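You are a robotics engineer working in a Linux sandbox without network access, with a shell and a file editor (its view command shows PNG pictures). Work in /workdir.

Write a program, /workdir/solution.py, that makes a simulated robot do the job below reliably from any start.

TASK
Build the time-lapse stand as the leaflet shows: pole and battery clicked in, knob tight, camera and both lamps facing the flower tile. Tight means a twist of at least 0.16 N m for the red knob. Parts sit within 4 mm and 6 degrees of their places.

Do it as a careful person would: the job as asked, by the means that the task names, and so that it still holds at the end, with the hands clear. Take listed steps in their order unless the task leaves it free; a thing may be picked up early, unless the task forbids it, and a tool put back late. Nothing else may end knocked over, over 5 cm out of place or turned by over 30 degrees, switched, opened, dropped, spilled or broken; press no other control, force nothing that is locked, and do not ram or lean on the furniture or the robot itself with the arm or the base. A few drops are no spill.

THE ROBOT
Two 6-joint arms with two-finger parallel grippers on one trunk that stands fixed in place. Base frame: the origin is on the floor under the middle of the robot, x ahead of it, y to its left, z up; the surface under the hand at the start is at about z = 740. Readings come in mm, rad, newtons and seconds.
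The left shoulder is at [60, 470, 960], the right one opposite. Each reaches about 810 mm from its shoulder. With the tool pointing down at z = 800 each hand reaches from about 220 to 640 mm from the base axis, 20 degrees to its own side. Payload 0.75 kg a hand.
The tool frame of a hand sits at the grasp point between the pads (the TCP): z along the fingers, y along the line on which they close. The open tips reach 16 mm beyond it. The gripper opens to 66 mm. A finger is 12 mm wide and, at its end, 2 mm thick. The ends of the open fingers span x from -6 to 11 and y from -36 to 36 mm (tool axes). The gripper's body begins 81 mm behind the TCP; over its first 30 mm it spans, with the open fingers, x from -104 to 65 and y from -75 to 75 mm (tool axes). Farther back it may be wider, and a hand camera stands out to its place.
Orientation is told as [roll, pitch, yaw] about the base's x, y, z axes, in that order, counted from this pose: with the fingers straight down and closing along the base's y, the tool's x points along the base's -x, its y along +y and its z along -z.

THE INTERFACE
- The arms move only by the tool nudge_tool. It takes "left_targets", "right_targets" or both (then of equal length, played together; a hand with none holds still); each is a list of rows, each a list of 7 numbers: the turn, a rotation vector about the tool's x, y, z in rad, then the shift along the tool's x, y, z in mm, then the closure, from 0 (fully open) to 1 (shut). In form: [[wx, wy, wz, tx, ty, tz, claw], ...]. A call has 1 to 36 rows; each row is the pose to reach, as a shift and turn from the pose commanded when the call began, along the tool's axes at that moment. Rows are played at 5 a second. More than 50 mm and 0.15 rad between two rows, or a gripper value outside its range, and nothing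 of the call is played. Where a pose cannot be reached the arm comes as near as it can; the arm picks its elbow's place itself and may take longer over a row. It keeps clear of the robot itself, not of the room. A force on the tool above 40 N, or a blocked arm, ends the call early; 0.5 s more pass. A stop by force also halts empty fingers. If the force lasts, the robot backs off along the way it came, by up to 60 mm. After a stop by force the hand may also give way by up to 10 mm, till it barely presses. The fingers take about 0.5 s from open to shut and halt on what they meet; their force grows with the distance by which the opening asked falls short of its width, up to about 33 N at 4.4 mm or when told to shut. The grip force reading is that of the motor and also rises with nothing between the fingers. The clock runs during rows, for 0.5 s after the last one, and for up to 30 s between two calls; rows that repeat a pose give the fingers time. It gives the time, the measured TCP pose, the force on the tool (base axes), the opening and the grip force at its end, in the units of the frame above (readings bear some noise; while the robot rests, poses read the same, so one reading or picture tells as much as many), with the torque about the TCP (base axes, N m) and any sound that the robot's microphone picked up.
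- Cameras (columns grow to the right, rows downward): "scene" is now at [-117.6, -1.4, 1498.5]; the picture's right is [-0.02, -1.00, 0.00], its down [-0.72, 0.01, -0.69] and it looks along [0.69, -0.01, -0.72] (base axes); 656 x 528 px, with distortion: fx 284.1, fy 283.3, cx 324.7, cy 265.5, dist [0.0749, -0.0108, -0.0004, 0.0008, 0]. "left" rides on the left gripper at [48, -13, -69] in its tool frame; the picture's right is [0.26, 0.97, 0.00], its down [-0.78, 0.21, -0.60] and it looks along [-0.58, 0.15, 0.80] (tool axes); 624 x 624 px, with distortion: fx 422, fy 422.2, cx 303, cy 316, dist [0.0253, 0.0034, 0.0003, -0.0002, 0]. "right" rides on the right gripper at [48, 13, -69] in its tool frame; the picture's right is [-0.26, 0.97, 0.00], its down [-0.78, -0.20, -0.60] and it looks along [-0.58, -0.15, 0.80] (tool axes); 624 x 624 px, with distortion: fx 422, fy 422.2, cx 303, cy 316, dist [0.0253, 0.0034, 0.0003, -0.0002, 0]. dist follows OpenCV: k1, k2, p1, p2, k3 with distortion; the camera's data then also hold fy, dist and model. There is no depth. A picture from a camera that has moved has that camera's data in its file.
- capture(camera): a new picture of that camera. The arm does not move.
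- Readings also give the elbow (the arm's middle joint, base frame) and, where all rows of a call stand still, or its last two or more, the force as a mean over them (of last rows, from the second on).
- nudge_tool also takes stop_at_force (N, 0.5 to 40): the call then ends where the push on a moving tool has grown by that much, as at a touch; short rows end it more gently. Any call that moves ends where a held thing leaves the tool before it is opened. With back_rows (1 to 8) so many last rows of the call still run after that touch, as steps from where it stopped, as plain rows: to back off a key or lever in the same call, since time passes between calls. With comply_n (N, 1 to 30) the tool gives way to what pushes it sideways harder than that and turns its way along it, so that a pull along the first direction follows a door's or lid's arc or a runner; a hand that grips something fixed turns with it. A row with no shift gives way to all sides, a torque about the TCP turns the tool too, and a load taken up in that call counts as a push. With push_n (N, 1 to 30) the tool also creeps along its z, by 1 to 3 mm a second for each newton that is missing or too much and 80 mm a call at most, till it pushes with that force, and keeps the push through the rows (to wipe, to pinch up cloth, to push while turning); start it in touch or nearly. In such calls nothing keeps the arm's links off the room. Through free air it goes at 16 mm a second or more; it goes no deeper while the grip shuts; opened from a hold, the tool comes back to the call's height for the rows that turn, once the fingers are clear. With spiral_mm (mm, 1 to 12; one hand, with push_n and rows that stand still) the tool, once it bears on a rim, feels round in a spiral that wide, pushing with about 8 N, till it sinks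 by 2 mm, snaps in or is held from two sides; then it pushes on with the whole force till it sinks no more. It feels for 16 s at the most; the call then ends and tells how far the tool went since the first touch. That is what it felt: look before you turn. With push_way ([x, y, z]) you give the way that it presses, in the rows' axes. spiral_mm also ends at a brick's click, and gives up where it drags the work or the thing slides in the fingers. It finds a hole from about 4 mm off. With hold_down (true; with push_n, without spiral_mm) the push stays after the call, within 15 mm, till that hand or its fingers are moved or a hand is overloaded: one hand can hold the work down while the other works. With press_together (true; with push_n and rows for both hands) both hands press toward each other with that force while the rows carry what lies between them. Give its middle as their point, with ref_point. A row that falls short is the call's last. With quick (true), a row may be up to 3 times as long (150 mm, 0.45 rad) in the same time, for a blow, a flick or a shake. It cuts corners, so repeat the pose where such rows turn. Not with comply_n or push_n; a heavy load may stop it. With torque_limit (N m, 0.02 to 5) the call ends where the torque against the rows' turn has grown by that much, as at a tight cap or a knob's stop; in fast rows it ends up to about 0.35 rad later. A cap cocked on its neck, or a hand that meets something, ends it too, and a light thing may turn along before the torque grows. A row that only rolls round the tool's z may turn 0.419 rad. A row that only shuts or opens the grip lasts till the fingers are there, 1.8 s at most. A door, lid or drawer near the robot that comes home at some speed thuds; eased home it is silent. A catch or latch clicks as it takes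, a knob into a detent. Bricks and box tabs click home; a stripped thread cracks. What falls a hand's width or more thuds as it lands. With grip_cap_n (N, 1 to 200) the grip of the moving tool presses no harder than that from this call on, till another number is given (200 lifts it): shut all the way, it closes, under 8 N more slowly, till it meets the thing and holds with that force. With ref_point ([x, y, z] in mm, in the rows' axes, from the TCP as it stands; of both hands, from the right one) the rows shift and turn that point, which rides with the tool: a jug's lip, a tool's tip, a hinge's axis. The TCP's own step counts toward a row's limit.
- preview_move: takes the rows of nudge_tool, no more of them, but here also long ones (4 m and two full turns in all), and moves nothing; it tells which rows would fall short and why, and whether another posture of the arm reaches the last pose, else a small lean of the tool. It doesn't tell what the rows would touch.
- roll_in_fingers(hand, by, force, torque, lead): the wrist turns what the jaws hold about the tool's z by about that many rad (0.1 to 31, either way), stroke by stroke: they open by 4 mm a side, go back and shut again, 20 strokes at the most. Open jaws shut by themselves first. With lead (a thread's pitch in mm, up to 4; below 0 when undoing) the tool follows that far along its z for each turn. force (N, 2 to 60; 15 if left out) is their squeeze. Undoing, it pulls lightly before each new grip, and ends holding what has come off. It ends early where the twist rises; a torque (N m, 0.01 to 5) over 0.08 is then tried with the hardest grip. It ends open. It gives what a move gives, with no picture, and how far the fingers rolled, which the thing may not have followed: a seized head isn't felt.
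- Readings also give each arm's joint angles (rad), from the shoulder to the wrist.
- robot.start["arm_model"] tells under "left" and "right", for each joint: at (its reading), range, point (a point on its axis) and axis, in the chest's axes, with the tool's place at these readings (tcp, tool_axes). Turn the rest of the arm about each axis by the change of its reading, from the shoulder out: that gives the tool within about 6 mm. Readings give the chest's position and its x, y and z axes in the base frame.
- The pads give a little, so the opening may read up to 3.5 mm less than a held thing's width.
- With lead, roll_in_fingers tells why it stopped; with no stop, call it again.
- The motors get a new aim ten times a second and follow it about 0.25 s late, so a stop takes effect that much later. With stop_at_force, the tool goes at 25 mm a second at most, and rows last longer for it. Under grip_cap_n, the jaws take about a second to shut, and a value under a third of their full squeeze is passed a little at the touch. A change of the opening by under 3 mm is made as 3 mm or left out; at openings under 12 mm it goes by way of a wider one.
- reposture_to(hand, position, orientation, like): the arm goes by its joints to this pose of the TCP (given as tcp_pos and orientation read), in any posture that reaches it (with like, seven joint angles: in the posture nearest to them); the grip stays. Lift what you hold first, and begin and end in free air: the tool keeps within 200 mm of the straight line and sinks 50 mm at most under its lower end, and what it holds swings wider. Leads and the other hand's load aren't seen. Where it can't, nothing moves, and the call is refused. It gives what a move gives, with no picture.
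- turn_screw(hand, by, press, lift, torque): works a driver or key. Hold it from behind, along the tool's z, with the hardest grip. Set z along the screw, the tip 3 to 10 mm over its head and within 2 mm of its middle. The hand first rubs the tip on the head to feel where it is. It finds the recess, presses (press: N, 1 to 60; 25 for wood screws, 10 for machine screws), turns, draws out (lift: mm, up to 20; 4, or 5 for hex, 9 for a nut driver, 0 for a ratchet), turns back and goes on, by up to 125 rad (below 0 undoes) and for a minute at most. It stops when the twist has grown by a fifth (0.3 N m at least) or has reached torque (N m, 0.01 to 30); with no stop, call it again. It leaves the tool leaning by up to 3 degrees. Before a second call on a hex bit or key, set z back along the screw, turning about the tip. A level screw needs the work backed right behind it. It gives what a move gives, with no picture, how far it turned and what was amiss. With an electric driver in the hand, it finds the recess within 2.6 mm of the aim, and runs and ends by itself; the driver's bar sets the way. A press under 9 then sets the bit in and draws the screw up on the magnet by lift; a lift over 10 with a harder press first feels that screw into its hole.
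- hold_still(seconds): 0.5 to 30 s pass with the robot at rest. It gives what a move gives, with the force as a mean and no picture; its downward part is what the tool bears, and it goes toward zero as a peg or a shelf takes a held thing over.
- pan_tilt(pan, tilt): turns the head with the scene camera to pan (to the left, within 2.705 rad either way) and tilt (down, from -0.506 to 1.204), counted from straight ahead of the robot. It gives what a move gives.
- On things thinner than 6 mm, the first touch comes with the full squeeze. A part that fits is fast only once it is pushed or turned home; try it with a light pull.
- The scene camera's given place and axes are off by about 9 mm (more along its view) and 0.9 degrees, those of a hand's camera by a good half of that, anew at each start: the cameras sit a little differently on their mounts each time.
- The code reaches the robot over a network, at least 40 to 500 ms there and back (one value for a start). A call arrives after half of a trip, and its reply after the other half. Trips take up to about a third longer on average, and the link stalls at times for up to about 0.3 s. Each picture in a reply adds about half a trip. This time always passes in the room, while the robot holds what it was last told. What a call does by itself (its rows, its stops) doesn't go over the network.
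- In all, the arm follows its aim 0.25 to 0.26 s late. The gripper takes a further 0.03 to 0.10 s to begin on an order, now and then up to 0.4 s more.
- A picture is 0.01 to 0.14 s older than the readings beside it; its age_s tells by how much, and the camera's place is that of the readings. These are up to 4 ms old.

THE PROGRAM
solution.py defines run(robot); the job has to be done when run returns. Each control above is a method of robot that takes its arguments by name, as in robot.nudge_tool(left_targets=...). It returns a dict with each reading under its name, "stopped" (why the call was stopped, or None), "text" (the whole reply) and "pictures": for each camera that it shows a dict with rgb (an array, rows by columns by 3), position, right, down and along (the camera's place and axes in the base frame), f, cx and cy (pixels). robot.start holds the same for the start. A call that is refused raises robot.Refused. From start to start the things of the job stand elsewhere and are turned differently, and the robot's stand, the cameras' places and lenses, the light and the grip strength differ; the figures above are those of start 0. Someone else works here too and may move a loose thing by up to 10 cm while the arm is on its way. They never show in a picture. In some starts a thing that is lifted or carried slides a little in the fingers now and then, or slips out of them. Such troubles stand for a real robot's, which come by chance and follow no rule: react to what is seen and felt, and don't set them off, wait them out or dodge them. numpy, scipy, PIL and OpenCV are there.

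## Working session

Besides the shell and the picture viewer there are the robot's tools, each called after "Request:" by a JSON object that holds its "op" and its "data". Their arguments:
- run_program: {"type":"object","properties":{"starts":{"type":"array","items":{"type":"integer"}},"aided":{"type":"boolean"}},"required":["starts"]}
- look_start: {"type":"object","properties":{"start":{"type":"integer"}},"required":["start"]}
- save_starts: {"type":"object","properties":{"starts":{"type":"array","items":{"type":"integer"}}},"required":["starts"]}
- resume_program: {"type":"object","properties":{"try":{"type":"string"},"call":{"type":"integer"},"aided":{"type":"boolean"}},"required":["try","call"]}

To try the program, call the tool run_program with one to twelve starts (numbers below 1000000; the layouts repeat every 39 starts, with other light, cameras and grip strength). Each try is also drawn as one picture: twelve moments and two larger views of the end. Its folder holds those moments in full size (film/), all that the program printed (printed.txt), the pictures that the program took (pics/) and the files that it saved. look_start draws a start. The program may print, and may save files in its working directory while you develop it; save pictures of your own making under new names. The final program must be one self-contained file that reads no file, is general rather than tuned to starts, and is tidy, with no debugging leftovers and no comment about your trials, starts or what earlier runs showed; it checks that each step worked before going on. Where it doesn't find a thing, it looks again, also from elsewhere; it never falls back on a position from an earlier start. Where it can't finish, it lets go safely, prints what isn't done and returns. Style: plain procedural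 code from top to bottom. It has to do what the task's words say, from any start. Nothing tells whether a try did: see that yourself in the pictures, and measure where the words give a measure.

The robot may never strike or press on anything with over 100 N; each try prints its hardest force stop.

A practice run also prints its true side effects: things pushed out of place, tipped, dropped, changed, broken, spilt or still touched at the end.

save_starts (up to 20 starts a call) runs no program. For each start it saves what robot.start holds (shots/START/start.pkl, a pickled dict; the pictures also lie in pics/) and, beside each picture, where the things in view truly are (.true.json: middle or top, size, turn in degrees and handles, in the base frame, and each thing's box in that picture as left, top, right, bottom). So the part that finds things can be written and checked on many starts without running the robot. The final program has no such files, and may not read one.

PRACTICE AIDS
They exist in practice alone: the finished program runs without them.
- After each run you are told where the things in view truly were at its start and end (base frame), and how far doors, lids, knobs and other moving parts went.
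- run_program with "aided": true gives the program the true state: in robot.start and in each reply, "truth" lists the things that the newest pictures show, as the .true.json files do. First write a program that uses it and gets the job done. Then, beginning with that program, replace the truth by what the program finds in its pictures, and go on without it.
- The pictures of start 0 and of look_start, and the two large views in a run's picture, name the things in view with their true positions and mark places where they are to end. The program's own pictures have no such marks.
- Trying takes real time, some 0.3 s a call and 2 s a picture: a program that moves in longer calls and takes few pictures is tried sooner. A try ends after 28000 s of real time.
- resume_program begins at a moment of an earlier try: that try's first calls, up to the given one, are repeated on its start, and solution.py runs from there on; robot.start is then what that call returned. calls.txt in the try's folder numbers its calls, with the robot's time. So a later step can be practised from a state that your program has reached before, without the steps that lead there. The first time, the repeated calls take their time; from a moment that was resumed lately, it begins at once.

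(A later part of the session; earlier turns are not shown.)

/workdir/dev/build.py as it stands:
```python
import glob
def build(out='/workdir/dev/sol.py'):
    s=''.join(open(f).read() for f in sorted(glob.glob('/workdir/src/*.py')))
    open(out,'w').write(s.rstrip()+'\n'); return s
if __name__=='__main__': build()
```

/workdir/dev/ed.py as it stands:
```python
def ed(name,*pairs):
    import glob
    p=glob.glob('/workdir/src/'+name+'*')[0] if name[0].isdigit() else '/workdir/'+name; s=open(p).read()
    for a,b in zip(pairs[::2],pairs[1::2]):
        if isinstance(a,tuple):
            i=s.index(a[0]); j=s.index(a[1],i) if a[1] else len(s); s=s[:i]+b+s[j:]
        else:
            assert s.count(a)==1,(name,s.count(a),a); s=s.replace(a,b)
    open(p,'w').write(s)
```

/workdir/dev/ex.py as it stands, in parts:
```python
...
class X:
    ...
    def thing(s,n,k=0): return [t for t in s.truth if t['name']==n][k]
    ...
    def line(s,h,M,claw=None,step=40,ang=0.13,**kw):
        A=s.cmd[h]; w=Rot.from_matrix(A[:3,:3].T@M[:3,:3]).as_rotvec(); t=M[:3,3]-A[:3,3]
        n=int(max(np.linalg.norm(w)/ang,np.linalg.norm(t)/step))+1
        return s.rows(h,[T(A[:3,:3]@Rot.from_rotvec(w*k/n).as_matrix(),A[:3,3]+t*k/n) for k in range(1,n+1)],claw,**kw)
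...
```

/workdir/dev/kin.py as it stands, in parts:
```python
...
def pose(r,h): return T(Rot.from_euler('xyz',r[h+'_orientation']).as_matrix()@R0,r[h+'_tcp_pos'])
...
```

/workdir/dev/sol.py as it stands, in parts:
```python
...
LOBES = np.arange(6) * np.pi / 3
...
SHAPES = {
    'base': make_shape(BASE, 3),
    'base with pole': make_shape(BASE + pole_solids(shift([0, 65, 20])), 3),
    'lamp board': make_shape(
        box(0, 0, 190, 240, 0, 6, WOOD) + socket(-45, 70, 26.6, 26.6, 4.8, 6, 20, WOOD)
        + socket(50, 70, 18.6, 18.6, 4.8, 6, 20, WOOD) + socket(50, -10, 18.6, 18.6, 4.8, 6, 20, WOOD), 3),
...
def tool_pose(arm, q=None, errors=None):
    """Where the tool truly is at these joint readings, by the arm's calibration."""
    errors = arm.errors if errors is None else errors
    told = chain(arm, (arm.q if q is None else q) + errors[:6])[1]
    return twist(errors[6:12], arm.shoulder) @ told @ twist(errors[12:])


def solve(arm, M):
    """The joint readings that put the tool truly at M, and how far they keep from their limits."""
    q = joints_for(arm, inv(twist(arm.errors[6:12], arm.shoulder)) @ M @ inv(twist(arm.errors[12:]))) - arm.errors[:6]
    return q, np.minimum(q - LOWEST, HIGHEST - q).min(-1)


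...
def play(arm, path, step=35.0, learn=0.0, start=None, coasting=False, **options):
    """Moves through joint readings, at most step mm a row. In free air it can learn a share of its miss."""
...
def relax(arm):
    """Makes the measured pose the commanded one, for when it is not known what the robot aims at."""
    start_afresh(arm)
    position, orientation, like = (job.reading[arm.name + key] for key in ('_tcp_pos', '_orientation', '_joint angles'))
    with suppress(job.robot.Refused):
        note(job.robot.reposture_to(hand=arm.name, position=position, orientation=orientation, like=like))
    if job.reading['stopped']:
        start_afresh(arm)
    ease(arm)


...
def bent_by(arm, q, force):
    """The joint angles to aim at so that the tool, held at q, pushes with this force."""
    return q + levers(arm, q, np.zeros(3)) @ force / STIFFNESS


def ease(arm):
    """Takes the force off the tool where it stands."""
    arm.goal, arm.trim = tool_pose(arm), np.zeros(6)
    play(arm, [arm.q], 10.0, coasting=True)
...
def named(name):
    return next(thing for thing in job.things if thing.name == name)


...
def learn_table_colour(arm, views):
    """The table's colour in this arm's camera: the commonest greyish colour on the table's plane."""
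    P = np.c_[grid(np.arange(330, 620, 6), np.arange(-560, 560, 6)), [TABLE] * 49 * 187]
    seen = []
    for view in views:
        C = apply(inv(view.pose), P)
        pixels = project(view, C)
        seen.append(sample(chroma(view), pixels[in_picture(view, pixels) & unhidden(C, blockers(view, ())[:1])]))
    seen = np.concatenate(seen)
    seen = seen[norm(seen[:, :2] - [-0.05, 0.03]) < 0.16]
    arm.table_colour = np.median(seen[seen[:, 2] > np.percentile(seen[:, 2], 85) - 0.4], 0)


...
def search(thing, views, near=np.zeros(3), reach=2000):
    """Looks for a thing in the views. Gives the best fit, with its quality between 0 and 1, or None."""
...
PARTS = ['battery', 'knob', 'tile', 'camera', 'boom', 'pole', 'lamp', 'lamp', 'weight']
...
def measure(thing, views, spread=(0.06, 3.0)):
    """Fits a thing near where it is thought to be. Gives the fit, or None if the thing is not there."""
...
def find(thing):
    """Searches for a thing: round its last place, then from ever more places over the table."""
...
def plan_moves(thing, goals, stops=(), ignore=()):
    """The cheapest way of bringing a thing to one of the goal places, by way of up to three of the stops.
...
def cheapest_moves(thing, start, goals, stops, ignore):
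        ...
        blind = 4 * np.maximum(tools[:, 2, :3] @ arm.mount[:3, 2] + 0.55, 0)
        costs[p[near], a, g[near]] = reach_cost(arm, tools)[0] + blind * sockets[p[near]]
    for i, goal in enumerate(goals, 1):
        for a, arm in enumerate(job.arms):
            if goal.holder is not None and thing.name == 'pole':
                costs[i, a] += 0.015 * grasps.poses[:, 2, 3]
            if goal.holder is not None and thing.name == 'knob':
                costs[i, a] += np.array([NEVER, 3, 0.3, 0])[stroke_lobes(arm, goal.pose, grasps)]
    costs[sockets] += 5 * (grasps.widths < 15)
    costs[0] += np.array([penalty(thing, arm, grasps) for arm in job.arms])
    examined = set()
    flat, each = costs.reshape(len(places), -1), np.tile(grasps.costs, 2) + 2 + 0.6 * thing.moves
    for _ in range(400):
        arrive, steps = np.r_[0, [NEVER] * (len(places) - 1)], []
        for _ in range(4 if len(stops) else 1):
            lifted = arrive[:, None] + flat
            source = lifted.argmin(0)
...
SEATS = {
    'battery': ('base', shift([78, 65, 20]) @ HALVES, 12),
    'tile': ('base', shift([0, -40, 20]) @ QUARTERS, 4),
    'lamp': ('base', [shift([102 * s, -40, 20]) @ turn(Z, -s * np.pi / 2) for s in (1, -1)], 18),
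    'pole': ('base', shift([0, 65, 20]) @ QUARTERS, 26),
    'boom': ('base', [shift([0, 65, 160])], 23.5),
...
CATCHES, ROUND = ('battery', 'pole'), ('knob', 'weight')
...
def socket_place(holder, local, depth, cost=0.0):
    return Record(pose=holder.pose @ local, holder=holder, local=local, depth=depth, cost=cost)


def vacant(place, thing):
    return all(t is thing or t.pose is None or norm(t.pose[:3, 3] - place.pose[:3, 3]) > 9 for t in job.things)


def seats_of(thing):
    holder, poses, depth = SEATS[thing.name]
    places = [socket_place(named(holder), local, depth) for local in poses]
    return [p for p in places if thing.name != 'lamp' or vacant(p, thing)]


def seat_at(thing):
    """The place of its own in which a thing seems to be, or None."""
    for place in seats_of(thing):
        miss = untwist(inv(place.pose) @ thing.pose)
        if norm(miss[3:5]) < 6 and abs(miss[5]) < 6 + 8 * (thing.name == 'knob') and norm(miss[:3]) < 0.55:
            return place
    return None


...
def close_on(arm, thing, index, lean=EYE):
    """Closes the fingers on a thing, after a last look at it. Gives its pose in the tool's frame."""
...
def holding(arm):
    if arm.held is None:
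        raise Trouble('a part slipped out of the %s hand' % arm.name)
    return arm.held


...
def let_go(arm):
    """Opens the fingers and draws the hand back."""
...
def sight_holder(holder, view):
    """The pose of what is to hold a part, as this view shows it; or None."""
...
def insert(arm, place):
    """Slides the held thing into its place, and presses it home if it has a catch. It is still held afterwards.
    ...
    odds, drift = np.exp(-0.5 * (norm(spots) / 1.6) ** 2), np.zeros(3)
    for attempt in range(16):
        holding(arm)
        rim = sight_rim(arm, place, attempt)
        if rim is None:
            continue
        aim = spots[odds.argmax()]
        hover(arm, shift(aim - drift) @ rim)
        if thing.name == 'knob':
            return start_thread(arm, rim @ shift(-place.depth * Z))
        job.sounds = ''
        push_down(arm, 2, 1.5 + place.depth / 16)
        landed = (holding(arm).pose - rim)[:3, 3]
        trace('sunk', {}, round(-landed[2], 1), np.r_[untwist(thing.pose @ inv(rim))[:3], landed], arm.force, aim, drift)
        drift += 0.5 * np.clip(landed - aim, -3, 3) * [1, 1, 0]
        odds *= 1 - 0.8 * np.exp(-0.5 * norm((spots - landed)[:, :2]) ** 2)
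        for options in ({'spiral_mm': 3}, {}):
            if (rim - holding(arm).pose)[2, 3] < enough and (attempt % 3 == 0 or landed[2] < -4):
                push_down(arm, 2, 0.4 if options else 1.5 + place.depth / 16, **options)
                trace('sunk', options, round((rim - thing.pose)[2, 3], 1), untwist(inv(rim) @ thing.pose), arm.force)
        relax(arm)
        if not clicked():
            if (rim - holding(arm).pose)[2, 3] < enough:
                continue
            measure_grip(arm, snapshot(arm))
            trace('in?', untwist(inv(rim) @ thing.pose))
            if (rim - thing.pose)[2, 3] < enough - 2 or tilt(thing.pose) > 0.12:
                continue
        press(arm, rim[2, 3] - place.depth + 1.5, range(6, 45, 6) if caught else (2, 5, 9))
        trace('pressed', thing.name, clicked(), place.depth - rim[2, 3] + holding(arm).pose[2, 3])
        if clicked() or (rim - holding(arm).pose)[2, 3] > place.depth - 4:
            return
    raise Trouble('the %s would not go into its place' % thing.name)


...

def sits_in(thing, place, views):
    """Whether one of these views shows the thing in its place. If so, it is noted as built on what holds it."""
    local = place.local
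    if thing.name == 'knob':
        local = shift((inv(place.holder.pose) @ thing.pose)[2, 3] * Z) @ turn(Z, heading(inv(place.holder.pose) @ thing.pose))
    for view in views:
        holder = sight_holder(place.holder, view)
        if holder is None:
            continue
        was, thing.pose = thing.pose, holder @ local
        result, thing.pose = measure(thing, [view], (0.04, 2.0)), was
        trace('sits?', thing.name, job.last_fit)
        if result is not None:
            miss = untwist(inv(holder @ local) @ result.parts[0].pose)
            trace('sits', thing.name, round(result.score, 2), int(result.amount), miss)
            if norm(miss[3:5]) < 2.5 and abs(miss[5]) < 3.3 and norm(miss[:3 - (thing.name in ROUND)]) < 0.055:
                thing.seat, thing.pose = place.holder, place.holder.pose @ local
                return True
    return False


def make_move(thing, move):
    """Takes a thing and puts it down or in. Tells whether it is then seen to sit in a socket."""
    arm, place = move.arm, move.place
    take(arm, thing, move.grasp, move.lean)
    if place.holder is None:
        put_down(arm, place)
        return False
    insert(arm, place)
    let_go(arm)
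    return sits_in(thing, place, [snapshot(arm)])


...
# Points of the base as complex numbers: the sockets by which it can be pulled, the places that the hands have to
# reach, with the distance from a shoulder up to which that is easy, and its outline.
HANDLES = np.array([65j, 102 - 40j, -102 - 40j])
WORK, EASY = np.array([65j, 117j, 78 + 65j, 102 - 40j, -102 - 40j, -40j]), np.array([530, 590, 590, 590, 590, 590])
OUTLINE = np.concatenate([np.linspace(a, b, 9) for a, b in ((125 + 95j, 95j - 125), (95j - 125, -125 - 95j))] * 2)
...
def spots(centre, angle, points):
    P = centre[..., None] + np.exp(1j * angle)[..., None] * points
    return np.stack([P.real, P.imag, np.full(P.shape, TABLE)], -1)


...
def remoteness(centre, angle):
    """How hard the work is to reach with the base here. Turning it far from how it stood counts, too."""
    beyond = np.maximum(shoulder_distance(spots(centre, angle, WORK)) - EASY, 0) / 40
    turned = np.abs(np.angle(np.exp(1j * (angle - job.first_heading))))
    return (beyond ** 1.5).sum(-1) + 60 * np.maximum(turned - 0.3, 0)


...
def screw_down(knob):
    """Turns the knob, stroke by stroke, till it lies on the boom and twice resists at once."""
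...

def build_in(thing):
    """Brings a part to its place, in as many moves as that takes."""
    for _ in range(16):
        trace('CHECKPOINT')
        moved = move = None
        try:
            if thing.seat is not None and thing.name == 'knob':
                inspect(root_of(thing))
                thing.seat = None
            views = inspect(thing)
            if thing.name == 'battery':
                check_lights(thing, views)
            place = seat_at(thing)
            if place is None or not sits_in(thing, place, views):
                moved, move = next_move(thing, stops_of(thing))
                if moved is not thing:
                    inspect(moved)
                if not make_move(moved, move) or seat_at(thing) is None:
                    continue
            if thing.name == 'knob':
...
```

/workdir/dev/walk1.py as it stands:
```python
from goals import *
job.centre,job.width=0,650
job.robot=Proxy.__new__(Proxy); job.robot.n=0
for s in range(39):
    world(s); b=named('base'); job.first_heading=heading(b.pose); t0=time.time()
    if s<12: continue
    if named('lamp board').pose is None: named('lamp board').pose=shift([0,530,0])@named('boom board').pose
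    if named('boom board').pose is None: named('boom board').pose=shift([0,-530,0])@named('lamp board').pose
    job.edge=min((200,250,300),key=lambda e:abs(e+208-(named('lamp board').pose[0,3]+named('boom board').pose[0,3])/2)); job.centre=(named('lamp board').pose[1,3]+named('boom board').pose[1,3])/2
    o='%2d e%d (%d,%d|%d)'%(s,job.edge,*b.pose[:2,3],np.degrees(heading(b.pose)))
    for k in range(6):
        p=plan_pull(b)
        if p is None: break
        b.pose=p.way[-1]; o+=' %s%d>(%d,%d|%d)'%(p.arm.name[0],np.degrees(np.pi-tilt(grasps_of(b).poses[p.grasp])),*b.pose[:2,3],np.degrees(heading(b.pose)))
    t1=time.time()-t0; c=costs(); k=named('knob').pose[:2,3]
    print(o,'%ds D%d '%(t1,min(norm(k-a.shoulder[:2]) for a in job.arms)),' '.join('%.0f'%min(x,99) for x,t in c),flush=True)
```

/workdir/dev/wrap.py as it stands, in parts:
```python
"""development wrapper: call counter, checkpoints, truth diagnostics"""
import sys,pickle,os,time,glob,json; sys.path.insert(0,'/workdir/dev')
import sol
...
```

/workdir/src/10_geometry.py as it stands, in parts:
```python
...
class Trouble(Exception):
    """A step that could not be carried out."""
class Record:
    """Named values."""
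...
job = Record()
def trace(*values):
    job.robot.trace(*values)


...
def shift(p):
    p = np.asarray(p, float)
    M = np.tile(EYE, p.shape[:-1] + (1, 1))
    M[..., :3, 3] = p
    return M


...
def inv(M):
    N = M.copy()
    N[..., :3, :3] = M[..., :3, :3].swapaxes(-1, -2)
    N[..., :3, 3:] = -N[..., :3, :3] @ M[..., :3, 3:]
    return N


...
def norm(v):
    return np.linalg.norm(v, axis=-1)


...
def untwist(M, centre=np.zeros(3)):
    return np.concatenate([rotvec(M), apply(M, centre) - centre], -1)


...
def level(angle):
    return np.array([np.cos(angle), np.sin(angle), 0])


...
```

```bash
cd /workdir; grep -n "sounds\|clicked()" src/*.py dev/wrap.py | cut -c1-150; grep -n -A8 "^def place_at" src/*.py; sed -n 95,140p src/64_survey.py; cat src/40_paths.py
```

```text
src/30_arms.py:81:    job.sounds += ' '.join(line for line in reading['text'].splitlines() if line.startswith('heard'))
src/80_handling.py:174:        job.sounds = ''
src/80_handling.py:185:        if not clicked():
src/80_handling.py:193:        trace('pressed', thing.name, clicked(), place.depth - rim[2, 3] + holding(arm).pose[2, 3])
src/80_handling.py:194:        if clicked() or (rim - holding(arm).pose)[2, 3] > place.depth - 4:
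src/80_handling.py:199:def clicked():
src/80_handling.py:200:    return 'snap' in job.sounds or 'click' in job.sounds
src/80_handling.py:207:        if arm.held is None or (clicked() if arm.held.name in CATCHES else arm.held.pose[2, 3] < height):
src/95_main.py:64:    job.floor, job.back, job.centre, job.width, job.sounds = 925, 610, 0, 590, ''
dev/wrap.py:37:    job.sounds=''
dev/wrap.py:43:    job.floor, job.back, job.sounds = 925, 610, ''
src/64_survey.py:60:def place_at(thing, M):
src/64_survey.py-61-    """Notes a thing's pose. What is built on it goes along."""
src/64_survey.py-62-    for other in job.things:
src/64_survey.py-63-        if other.seat is thing:
src/64_survey.py-64-            place_at(other, M @ inv(thing.pose) @ other.pose)
src/64_survey.py-65-    thing.pose = M
src/64_survey.py-66-
src/64_survey.py-67-
src/64_survey.py-68-def calibrate_arm(arm, base):
def table_edge(views):
    """How far ahead the table begins."""
    top, seen = evidence(views, TOP, ())
    weights = np.minimum(seen[0, 70:-70, :75], 1)
    profile = (top[0, 70:-70, :75] * weights).sum(0) / (weights.sum(0) + 5)
    return CORNER[0] + CELL * (np.convolve(profile, [1] * 8 + [-1] * 8, 'valid').argmax() + 7.5)


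def survey():
    """Calibrates both arms and finds every thing on the table."""
    job.things = [Record(name=name, shape=SHAPES[name], pose=None, seat=None, last=None, failures=[], moves=0, done=False)
                  for name in ['base', 'lamp board', 'boom board', 'leaflet'] + PARTS]
    for arm in job.arms:
        relax(arm)
        park(arm)
    of_base, of_side = [], {}
    for arm in job.arms:
        of_base += calibrate_arm(arm, named('base'))
        y = 270 * arm.side
        of_side[arm.side] = look_round(arm, [470, y, TABLE], 400, 3) + [look(arm, [x, y, TABLE], 380) for x in (630, 360)]
        travel(arm, solve(arm, shift([330, 200 * arm.side, 1100]) @ turn(Z, -0.3 * arm.side) @ turn(Y, np.pi - 0.3))[0])
        of_side[arm.side] += [snapshot(arm), of_base[-7]]
        park(arm)
    both = of_side[1] + of_side[-1]
    for view in both:
        locate_view(view)
    job.edge = table_edge(both)
    for thing in job.things[1:]:
        side = -1 if thing.name in ('boom board', 'tile', 'camera', 'boom') else 1
        thing.last = np.array([470, 280 * side, TABLE])
        if thing.name == 'leaflet':
            result = search(thing, both)
        else:
            result = search(thing, of_side[side], thing.last, 220 if 'board' in thing.name else 400)
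        trace('survey', thing.name, result and (result.score, result.skin, result.amount))
        if believed(thing, result):
            thing.pose = result.pose
    if named('leaflet').pose is not None:
        job.back = 860
    if all(t.pose is not None for t in job.things[1:3]):
        job.centre, job.width = (middle(job.things[1]) + middle(job.things[2]))[1] / 2, 650
    job.floor, job.first_heading = TABLE, heading(named('base').pose)
    for thing in job.things:
        if thing.pose is None and thing.name != 'leaflet':
            find(thing)
        trace('found', thing)
# ---------------------------------------------------------------- free space

HAND_BODY = np.r_[
    np.c_[grid([-22, 22], np.linspace(-75, 75, 9), [-82, -108]), [4] * 36],
    np.c_[grid([-102, -80, -60, -40], [-23, 0, 23], [-92, -135]), [4] * 24],
    np.c_[grid([-15, 15], [-20, 0, 20], [-78]), [3] * 6],
    [[0, 0, z, 38] for z in (-130, -165, -200)]]
HAND_CAMERA = np.c_[grid([43, 64], [-14, 0, 14], [-61, -84]), [3] * 12]
FINGER_SKIN = np.array([(-0.5 - 22.3 * u + a * (10 + 35 * u), 5.9 * u + b * (1.6 + 22.4 * u), 15.8 - 64.4 * u, 2 * u)
                        for u in (0, 0.08, 0.17, 0.28, 0.42, 0.6, 0.8, 1) for a in (0, 0.5, 1) for b in (0, 1)]
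                       + [(x, y, -64, 2) for x in (-26, 27) for y in (6, 33)])


def hand_balls(arm, opening):
    """Balls (x, y, z, radius) that cover the hand, in the tool's frame."""
    finger = FINGER_SKIN + [0, opening / 2, 0, 0]
    return np.r_[finger, finger * [1, -1, 1, 1], HAND_BODY, HAND_CAMERA - [0, 13 * arm.side, 0, 0]]


def limb_points(arm, q, tools):
    """Points along the forearm and the outer half of the upper arm."""
    elbow, wrist = chain(arm, q)[0], apply(tools, -HAND * Z)
    return np.stack([wrist + u * (elbow - wrist) for u in (0.2, 0.35, 0.5, 0.67, 0.83, 1)]
                    + [elbow + u * (arm.shoulder - elbow) for u in (0.25, 0.5)], -2)


def room_left(P, radii, ignore=(), each=False):
    """For each set of balls, or each ball, the least distance to the table, the room and the known things."""
    x, y, z = np.moveaxis(P, -1, 0)
    free = np.minimum.reduce([z - job.floor, np.maximum(x - 185, z - 845), np.maximum(job.back - x, z - 1030),
                              job.width - np.abs(y - job.centre), 860 - x]) - radii
    radii = np.broadcast_to(radii, free.shape)
    for thing in job.things:
        if thing.pose is None or thing in ignore:
            continue
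        near = z - radii < apply(thing.pose, thing.shape.corners)[:, 2].max() + 30
        local = apply(inv(thing.pose), P[near])
        gap = norm(np.maximum(np.abs(local - thing.shape.middle) - thing.shape.half, 0))
        close = gap - radii[near] < 30
        gap[close] = np.maximum(outside(thing.shape, local[close]), np.where(gap[close] > 0, gap[close], -99))
        free[near] = np.minimum(free[near], gap - radii[near])
    return np.minimum(free if each else free.min(-1), 30)


def clearance(arm, q, opening, ignore=(), load=None):
    """How far the arm, and the points of a load in the tool's frame, keep from everything at each of the joints q."""
    tools, balls = tool_pose(arm, q), hand_balls(arm, opening)
    if load is not None:
        balls = np.r_[balls, np.c_[load, np.zeros(len(load))]]
    hand, limbs = apply(tools, balls[:, :3]), limb_points(arm, q, tools)
    P, radii = np.concatenate([hand, limbs], 1), np.r_[balls[:, 3], [42] * limbs.shape[1]]
    free = room_left(P, radii, ignore)
    plain = balls[:, 3] < 10
    own = norm(hand[:, plain, None] - limbs[:, None, 1:3]).min((1, 2)) - 32
    stand = np.maximum(norm(hand[..., :2] - arm.shoulder[:2]) - 110, hand[..., 2] - 1030).min(1)
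    return np.minimum.reduce([free, 2 * own, stand])


def apart(arm, q, other):
    """The distance between this arm at each of the joints q and the other arm where it stands."""
    def balls(a, joints):
        tools = tool_pose(a, joints)
        hand = np.array([[0, 0, -15.0], [0, 45, -80], [0, -45, -80], [-65, 0, -115], [30, 0, -85], [0, 0, -170]])
        return np.concatenate([apply(tools, hand), limb_points(a, joints, tools)], -2)
    return norm(balls(arm, q)[:, :, None] - balls(other, other.q)).min((1, 2)) - 110


def other_arm(arm):
    return job.arms[arm is job.arms[0]]


def load_points(arm):
    if arm.held is None:
        return None
    return apply(arm.grip, np.r_[some(arm.held.shape.points, 70), some(arm.held.shape.corners, 24)])


def free_at(arm, q):
    """The clearance of the arm as it is, with what it holds, at each of the joints q."""
    return np.minimum(clearance(arm, q, arm.opening, [arm.held], load_points(arm)), apart(arm, q, other_arm(arm)))


def raised(arm, q):
    """Postures above q that can serve as way points."""
    M = tool_pose(arm, q)
    inward = unit((arm.shoulder - M[:3, 3]) * [1, 1, 0])
    moves = [up * Z + back * inward for up, back in ((40, 0), (90, 0), (90, 50), (160, 30), (230, 90))]
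    above, margin = solve(arm, shift(moves + [-70 * M[:3, 2]]) @ M)
    return [q] + list(above[margin > -0.02])


def route(arm, goal):
    """A short way through joint readings to the goal that keeps clear of everything."""
    ends = np.array([arm.q, goal])
    end_points, end_room = tool_pose(arm, ends)[:, :3, 3], free_at(arm, ends)
    weights = np.array([450, 450, 350, 130, 180, 110])
    known = {}

    def spare(a, b):
        key = tuple(np.r_[a, b])
        if key not in known:
            q = np.linspace(a, b, int(norm((b - a) * weights) / 14) + 2)
            from_ends = norm(tool_pose(arm, q)[:, None, :3, 3] - end_points)
            known[key] = (free_at(arm, q) - np.minimum((end_room + 0.25 * from_ends).min(1), 28)).min()
        return known[key]

    high = np.r_[(arm.q[0] + goal[0]) / 2, arm.rest[1:5], goal[5]]
    ways = [[arm.q, a] + via + [b, goal] for a in raised(arm, arm.q) for b in raised(arm, goal)
            for via in ([], [high], [arm.rest])]
    best, most = None, -12
    for way in sorted(ways, key=lambda w: norm(np.diff(w, axis=0) * weights).sum()):
        least = 0
        for a, b in zip(way, way[1:]):
            if least > most:
                least = min(least, spare(a, b))
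        if least > most:
            best, most = way, least
        if most > -2:
            break
    if best is None:
        raise Trouble('no free way for the %s arm' % arm.name)
    return [b for a, b in zip(best, best[1:]) if np.abs(b - a).max() > 1e-9] or [goal]


def travel(arm, goal):
    """Takes the arm through free air to these joint readings."""
    other = other_arm(arm)
    if apart(arm, np.linspace(arm.q, goal, 12), other).min() < 40 and np.abs(other.q - other.rest).max() > 0.1:
        park(other)
    way = route(arm, goal)
    arm.goal, arm.trim = tool_pose(arm, goal), np.zeros(6)
    stopped = play(arm, way, 28 if arm.held else 40, start=arm.q)
    trace('travel', arm.name, ((arm.q - arm.aim) * 1e3).round().tolist(), arm.way.tolist(), (tool_pose(arm) - arm.goal)[:3, 3])
    if stopped:
        arm.goal = tool_pose(arm)
        raise Trouble('the %s arm was stopped on its way: %s' % (arm.name, stopped))


def park(arm):
    if np.abs(arm.q - arm.rest).max() > 0.1:
        arm.goal = tool_pose(arm, arm.rest)
        play(arm, route(arm, arm.rest), 40, start=arm.q)
```

```bash
cd /workdir; cp -r src /tmp/src_057; cat > /tmp/e.py <<'EOF'
import sys; sys.path.insert(0,'/workdir/dev')
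from ed import ed
ed('30', """    job.sounds += ' '.join(line for line in reading['text'].splitlines() if line.startswith('heard'))
""", """    if job.catch is not None and re.search(r'^heard.*(snap|click)', reading['text'], re.MULTILINE):
        job.catch.clicked = True
""")
ed('64', """    job.things = [Record(name=name, shape=SHAPES[name], pose=None, seat=None, last=None, failures=[], moves=0, done=False)
                  for name in ['base', 'lamp board', 'boom board', 'leaflet'] + PARTS]
""", """    job.things = [Record(name=name, shape=SHAPES[name], pose=None, seat=None, last=None, failures=[], moves=0,
                         clicked=False, done=False) for name in ['base', 'lamp board', 'boom board', 'leaflet'] + PARTS]
""", """            find(thing)
        trace""", """            with suppress(Trouble):
                find(thing)
        trace""")
ed('70', "costs[sockets] += 5 * (grasps.widths < 15)", "costs[sockets] += 10 * (grasps.widths < 15)")
ed('72', ("def seats_of(thing):", "def seat_at"), '''def seats_of(thing):
    """A part's places. The lamp socket far from the left arm is filled first, so that the near one can be a stop."""
    holder, poses, depth = SEATS[thing.name]
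    places = [socket_place(named(holder), local, depth) for local in poses]
    if thing.name != 'lamp':
        return places
    return sorted((p for p in places if vacant(p, thing)), key=lambda p: norm(p.pose[:3, 3] - job.arms[0].shoulder))[-1:]


''')
ed('80', "        job.sounds = ''\n", "", "        if not clicked():\n", "        if not thing.clicked:\n",
("        press(arm, rim[2, 3] - place.depth", "def sits_in"), '''        press(arm, thing, rim[2, 3] - place.depth + 1.5)
        trace('pressed', thing.name, thing.clicked, place.depth - rim[2, 3] + holding(arm).pose[2, 3])
        if thing.clicked or (rim - holding(arm).pose)[2, 3] > place.depth - 4:
            return
    raise Trouble('the %s would not go into its place' % thing.name)


def press(arm, thing, height=0.0):
    """Presses a gripped thing down till it is as low as this. One with a catch is pressed, then rocked, till it clicks."""
    M, caught = tool_pose(arm), thing.name in CATCHES
    loads = [[-force * Z] * 2 for force in ((6, 12, 18, 24, 29, 33) if caught else (2, 5, 9))]
    loads += [[side * level(angle) - 33 * Z for angle in LOBES.repeat(2)] for side in (3, 6) if caught]
    for forces in loads:
        if thing.clicked or arm.opening < 5 or (not caught and thing.pose[2, 3] < height):
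            break
        q = solve(arm, shift((tool_pose(arm) - M)[2, 3] * Z) @ M)[0]
        stopped = play(arm, [bent_by(arm, q, force) for force in forces], 5.0)
        trace('press', forces[-1], arm.force, job.reading[arm.name + '_moment'], untwist(tool_pose(arm) @ inv(M), arm.goal[:3, 3]))
        if stopped:
            return relax(arm)
    ease(arm)


''',
("    for view in views:\n        holder = sight_holder(place.holder, view)", "def make_move"), '''    across, angle = (4.5, 0.09) if thing.name == 'boom' else (2.5, 0.055)
    seen = thing.clicked
    for view in views:
        holder = None if seen else sight_holder(place.holder, view)
        if holder is None:
            continue
        was, thing.pose = thing.pose, holder @ local
        result, thing.pose = measure(thing, [view], (0.04, 2.0)), was
        trace('sits?', thing.name, job.last_fit)
        if result is not None:
            miss = untwist(inv(holder @ local) @ result.parts[0].pose)
            trace('sits', thing.name, round(result.score, 2), int(result.amount), miss)
            seen = norm(miss[3:5]) < across and abs(miss[5]) < 3.3 and norm(miss[:3 - (thing.name in ROUND)]) < angle
    if seen:
        thing.seat, thing.pose = place.holder, place.holder.pose @ local
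    return seen


''',
'''    """Whether one of these views shows the thing in its place. If so, it is noted as built on what holds it."""''',
'''    """Whether the thing has clicked in or one of these views shows it in its place. If so, it is noted as built in."""''')
ed('85', '''    turned = np.abs(np.angle(np.exp(1j * (angle - job.first_heading))))
    return (beyond ** 1.5).sum(-1) + 60''', '''    wrist = norm((spots(centre, angle, BOOM_WRIST) - job.arms[1].shoulder)[..., :2]).min(-1)
    turned = np.abs(np.angle(np.exp(1j * (angle - job.first_heading))))
    return (beyond ** 1.5).sum(-1) + (np.maximum(wrist - 555, 0) / 15) ** 1.5 + 60''',
'''# reach, with the distance from a shoulder up to which that is easy, and its outline.
HANDLES = np.array([65j, 102 - 40j, -102 - 40j])
''', '''# reach, with the distance from a shoulder up to which that is easy, where the right wrist can be when it brings the
# boom, and the outline.
HANDLES, BOOM_WRIST = np.array([65j, 102 - 40j, -102 - 40j]), np.array([195j, -65j])
''')
ed('87', """    ease(arm)
    return abs(turned)""", """    relax(arm) if stopped else ease(arm)
    return abs(turned)""")
ed('90', '''def build_in(thing):
    """Brings a part to its place, in as many moves as that takes."""
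''', '''def click_home(thing):
    """Takes a part that sits in its socket anew, with other grasps, and presses it till it clicks."""
    place = seat_at(thing)
    for _ in range(3):
        for move in [] if thing.clicked else plan_moves(thing, [place])[1]:
            thing.failures.append((move.arm, move.grasp))
            close_on(move.arm, thing, move.grasp)
            press(move.arm, thing)
            let_go(move.arm)
            thing.pose = place.holder.pose @ place.local
    if not thing.clicked:
        print('The %s sits in its socket, but no click was heard.' % thing.name)


def build_in(thing):
    """Brings a part to its place, in as many moves as that takes."""
    job.catch = thing if thing.name in CATCHES else None
''', """            if thing.name == 'knob':
                move = None
                screw_down(thing)
""", """            move = None
            if thing.name == 'knob':
                screw_down(thing)
            if thing.name in CATCHES:
                click_home(thing)
""", """            if thing.name == 'battery':
                check_lights""", """            if thing.name == 'battery' and not thing.clicked:
                check_lights""")
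ed('95', "job.floor, job.back, job.centre, job.width, job.sounds = 925, 610, 0, 590, ''", "job.floor, job.back, job.centre, job.width, job.catch = 925, 610, 0, 590, None")
ed('dev/wrap.py', "    job.sounds=''\n", "    job.catch=None\n    for t in job.things: vars(t).setdefault('clicked',t.done and t.name in CATCHES)\n", "job.floor, job.back, job.sounds = 925, 610, ''", "job.floor, job.back, job.catch = 925, 610, None")
EOF
python /tmp/e.py; head -30 src/10_geometry.py; grep -h -o "heard[^/]*" runs/05[67]*/log.txt | sort | uniq -c
```

```text
"""Builds the time-lapse stand in the order of the leaflet.

The hand cameras find each thing by its colour and measure it by fitting the edges of a shape model.
A planner chooses arms, grasps and, where one grasp will not do, places to put a part down in between.
Lengths are in mm and angles in rad. A pose is a 4 x 4 matrix.
"""
from contextlib import suppress

import cv2
import numpy as np
from scipy.optimize import least_squares
from scipy.spatial.transform import Rotation

TABLE = 740.0
X, Y, Z = np.eye(3)
EYE = np.eye(4)


class Trouble(Exception):
    """A step that could not be carried out."""


class Record:
    """Named values."""

    def __init__(self, **values):
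        vars(self).update(values)


job = Record()
     20 heard: snap
      1 heard: thud 
```

```bash
cd /workdir; cat > /tmp/e.py <<'EOF'
import sys; sys.path.insert(0,'/workdir/dev')
from ed import ed
ed('10', "from contextlib import suppress\n", "import re\nfrom contextlib import suppress\n")
ed('80', """        holder = None if seen else sight_holder(place.holder, view)
        if holder is None:
            continue
        was, thing.pose = thing.pose, holder @ local
        result, thing.pose = measure(thing, [view], (0.04, 2.0)), was
        trace('sits?', thing.name, job.last_fit)
        if result is not None:
            miss = untwist(inv(holder @ local) @ result.parts[0].pose)
            trace('sits', thing.name, round(result.score, 2), int(result.amount), miss)
            seen = norm(miss[3:5]) < across and abs(miss[5]) < 3.3 and norm(miss[:3 - (thing.name in ROUND)]) < angle
    if seen:
        thing.seat, thing.pose = place.holder, place.holder.pose @ local
    return seen
""", """        holder = sight_holder(place.holder, view)
        if holder is not None and not seen:
            was, thing.pose = thing.pose, holder @ local
            result, thing.pose = measure(thing, [view], (0.04, 2.0)), was
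            trace('sits?', thing.name, job.last_fit)
            if result is not None:
                miss = untwist(inv(holder @ local) @ result.parts[0].pose)
                trace('sits', thing.name, round(result.score, 2), int(result.amount), miss)
                seen = norm(miss[3:5]) < across and abs(miss[5]) < 3.3 and norm(miss[:3 - (thing.name in ROUND)]) < angle
        if seen:
            thing.seat, thing.pose = place.holder, place.holder.pose @ local
            return True
    return False
""", """    if arm.held is None:
        if free_at""", """    if arm.held is None or arm.held.clicked:
        if free_at""")
ed('dev/walk1.py', "    if s<12: continue\n", "    if len(sys.argv)>1 and str(s) not in sys.argv[1:]: continue\n")
EOF
python /tmp/e.py; python dev/build.py; grep -n -B6 -A3 thud runs/05[67]*/log.txt | cut -c1-200; (timeout 500 python dev/walk1.py 2 3 18 21 28 30 38 > /tmp/w1.txt 2>&1 & timeout 500 python dev/walk1.py 0 1 4 5 7 10 13 29 32 34 > /tmp/w2.txt 2>&1; wait); cat /tmp/w1.txt /tmp/w2.txt
```

```text
runs/056_start13/log.txt-388-[544] checkpoint 544 cpu 103 wall 1231 sim 1249
runs/056_start13/log.txt-389-[546] travel right [8.0, -8.0, 24.0, 16.0, -19.0, -13.0] [1.0, 1.0, -1.0, 1.0, -1.0, 1.0] [-6.2  1.4 -1.5]
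runs/056_start13/log.txt-390-[548] travel right [1.0, 3.0, 1.0, 4.0, -1.0, -9.0] [1.0, -1.0, 1.0, -1.0, -1.0, -1.0] [-1.1  0.1 -2.8]
runs/056_start13/log.txt-391-[549] plan pole [288. 406. 753.] yaw 180 tilt 89 7.14 l w26 z91 44>45 to [441.  72.]S
runs/056_start13/log.txt-392-[550] travel left [4.0, -2.0, 6.0, -28.0, 7.0, 35.0] [1.0, 1.0, 1.0, -1.0, -1.0, 1.0] [ 1.8 -2.4  2.2]
runs/056_start13/log.txt-393-[551] seen pole 0.5 86 [-4.7 -1.1 -1.6  0.8  7.6  3.4]
runs/056_start13/log.txt:394:[552]     nudge_tool {} | heard: thud / stopped in row 21 (left hand): the force on the tool passed its limit at 45 N (the readings are from after the stop); 
runs/056_start13/log.txt-395-[552] TROUBLE the left arm was stopped: stopped in row 21 (left hand): the force on the tool passed its limit at 45 N (the readings are from after the stop); the commanded
runs/056_start13/log.txt-396-[557] travel left [3.0, -4.0, 4.0, -2.0, -5.0, 2.0] [-1.0, 1.0, -1.0, 1.0, -1.0, -1.0] [-0.4  0.7  0.1]
runs/056_start13/log.txt-397-[558] grip pole 0.14 115 [-0.2  0.2 -0.   0.8 -0.2  0.3]
 2 e300 (569,42|-88) l22>(499,31|-40) r30>(422,-5|-100) r45>(401,16|-89) 3s D608  1 2 1 1 1 2 1 3 3
 3 e200 (445,58|-87) l37>(325,54|-83) 1s D525  1 1 1 1 1 1 1 2 1
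18 e200 (457,56|-94) l0>(446,53|-83) l29>(328,46|-77) 2s D527  1 1 1 1 1 1 1 2 1
21 e200 (423,45|-89) l29>(325,53|-81) 1s D524  1 1 1 1 1 1 1 2 1
28 e250 (459,46|-92) l45>(360,56|-85) 1s D548  1 1 1 1 1 1 1 2 1
30 e200 (458,95|-89) l30>(308,95|-89) l7>(312,69|-84) 2s D505  1 1 1 1 1 1 1 2 1
38 e250 (473,95|-89) l37>(375,103|-81) r15>(359,69|-87) 2s D539  1 1 1 1 1 1 1 2 1
 0 e200 (415,-11|-89) r37>(316,-20|-96) 1s D547  1 1 1 1 1 1 1 2 1
 1 e300 (563,-59|-88) r15>(554,-75|-90) r52>(404,-75|-90) 2s D567  1 1 1 1 1 1 1 2 2
 4 e300 (502,-65|-95) r0>(492,-92|-92) r37>(412,-90|-93) 2s D560  1 1 1 1 1 1 1 2 1
 5 e200 (473,-13|176) l7>(380,7|-172) 1s D528  1 2 1 1 1 1 1 2 1
 7 e250 (453,-27|-4) r45>(389,1|-6) 1s D526  1 2 1 1 1 1 1 2 1
10 e200 (464,85|158) l0>(417,120|162) 1s D531  1 1 1 1 1 1 1 2 1
13 e300 (592,24|4) l45>(471,25|-21) l22>(433,10|-2) 2s D544  1 2 2 1 1 1 1 3 1
29 e250 (535,-23|179) l22>(391,16|-173) 1s D541  1 2 1 1 1 1 1 2 1
32 e300 (506,2|-89) r15>(485,-14|-101) l15>(437,10|-70) r7>(409,-21|-90) 3s D610  1 2 1 1 1 2 1 3 3
34 e300 (561,-72|-9) r15>(502,-63|-23) r7>(431,-98|0) 2s D573  2 1 1 1 1 1 1 2 1
```

```bash
cd /workdir; cat dev/full.py; cp dev/full.py solution.py; cat dev/brief.sh dev/sum.sh
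```

```text
import sys; sys.path.insert(0,'/workdir/dev')
from wrap import *
def run(robot): go(robot)
#!/bin/bash
# usage: brief.sh RUN : troubles (at most 14 a run) and the calls at which parts were done
for d in /workdir/runs/$1*; do echo "== $(basename $d) $(grep -E ' DONE | END|line up' $d/log.txt | sed -E 's/\[([0-9]+)\] DONE (\w+).*/\2:\1/; s/\[[0-9]+\] line up/lu/; s/  */ /g' | tr '\n' ' ')"
grep -E "TROUBLE|CRASH|WATCH|NOT SEEN|Error|stopped in|leant|thud|crack|hardest" $d/log.txt | grep -v "torque grew\|it sank and\|snapp" | sed "s/  */ /g; s/(the readings are from after the stop)//; s/nudge_tool//" | cut -c1-${2:-130} | head -${3:-14}; done
#!/bin/bash
# usage: sum.sh RUN [regex]  short log
for d in /workdir/runs/$1*; do echo "== $d"; grep -E "${2:-TROUBLE|DONE|CRASH|plan |or move|pull|stopped in|NOT SEEN|line up|pressed (battery|pole)|END|Error}" $d/log.txt | grep -v "torque grew" | cut -c1-${3:-200} | sed "s/  */ /g; s/\[ /[/g; s/\.\([] ]\)/\1/g; s/(the readings are from after the stop)//; s/the commanded pose is now the measured one//"; done
```

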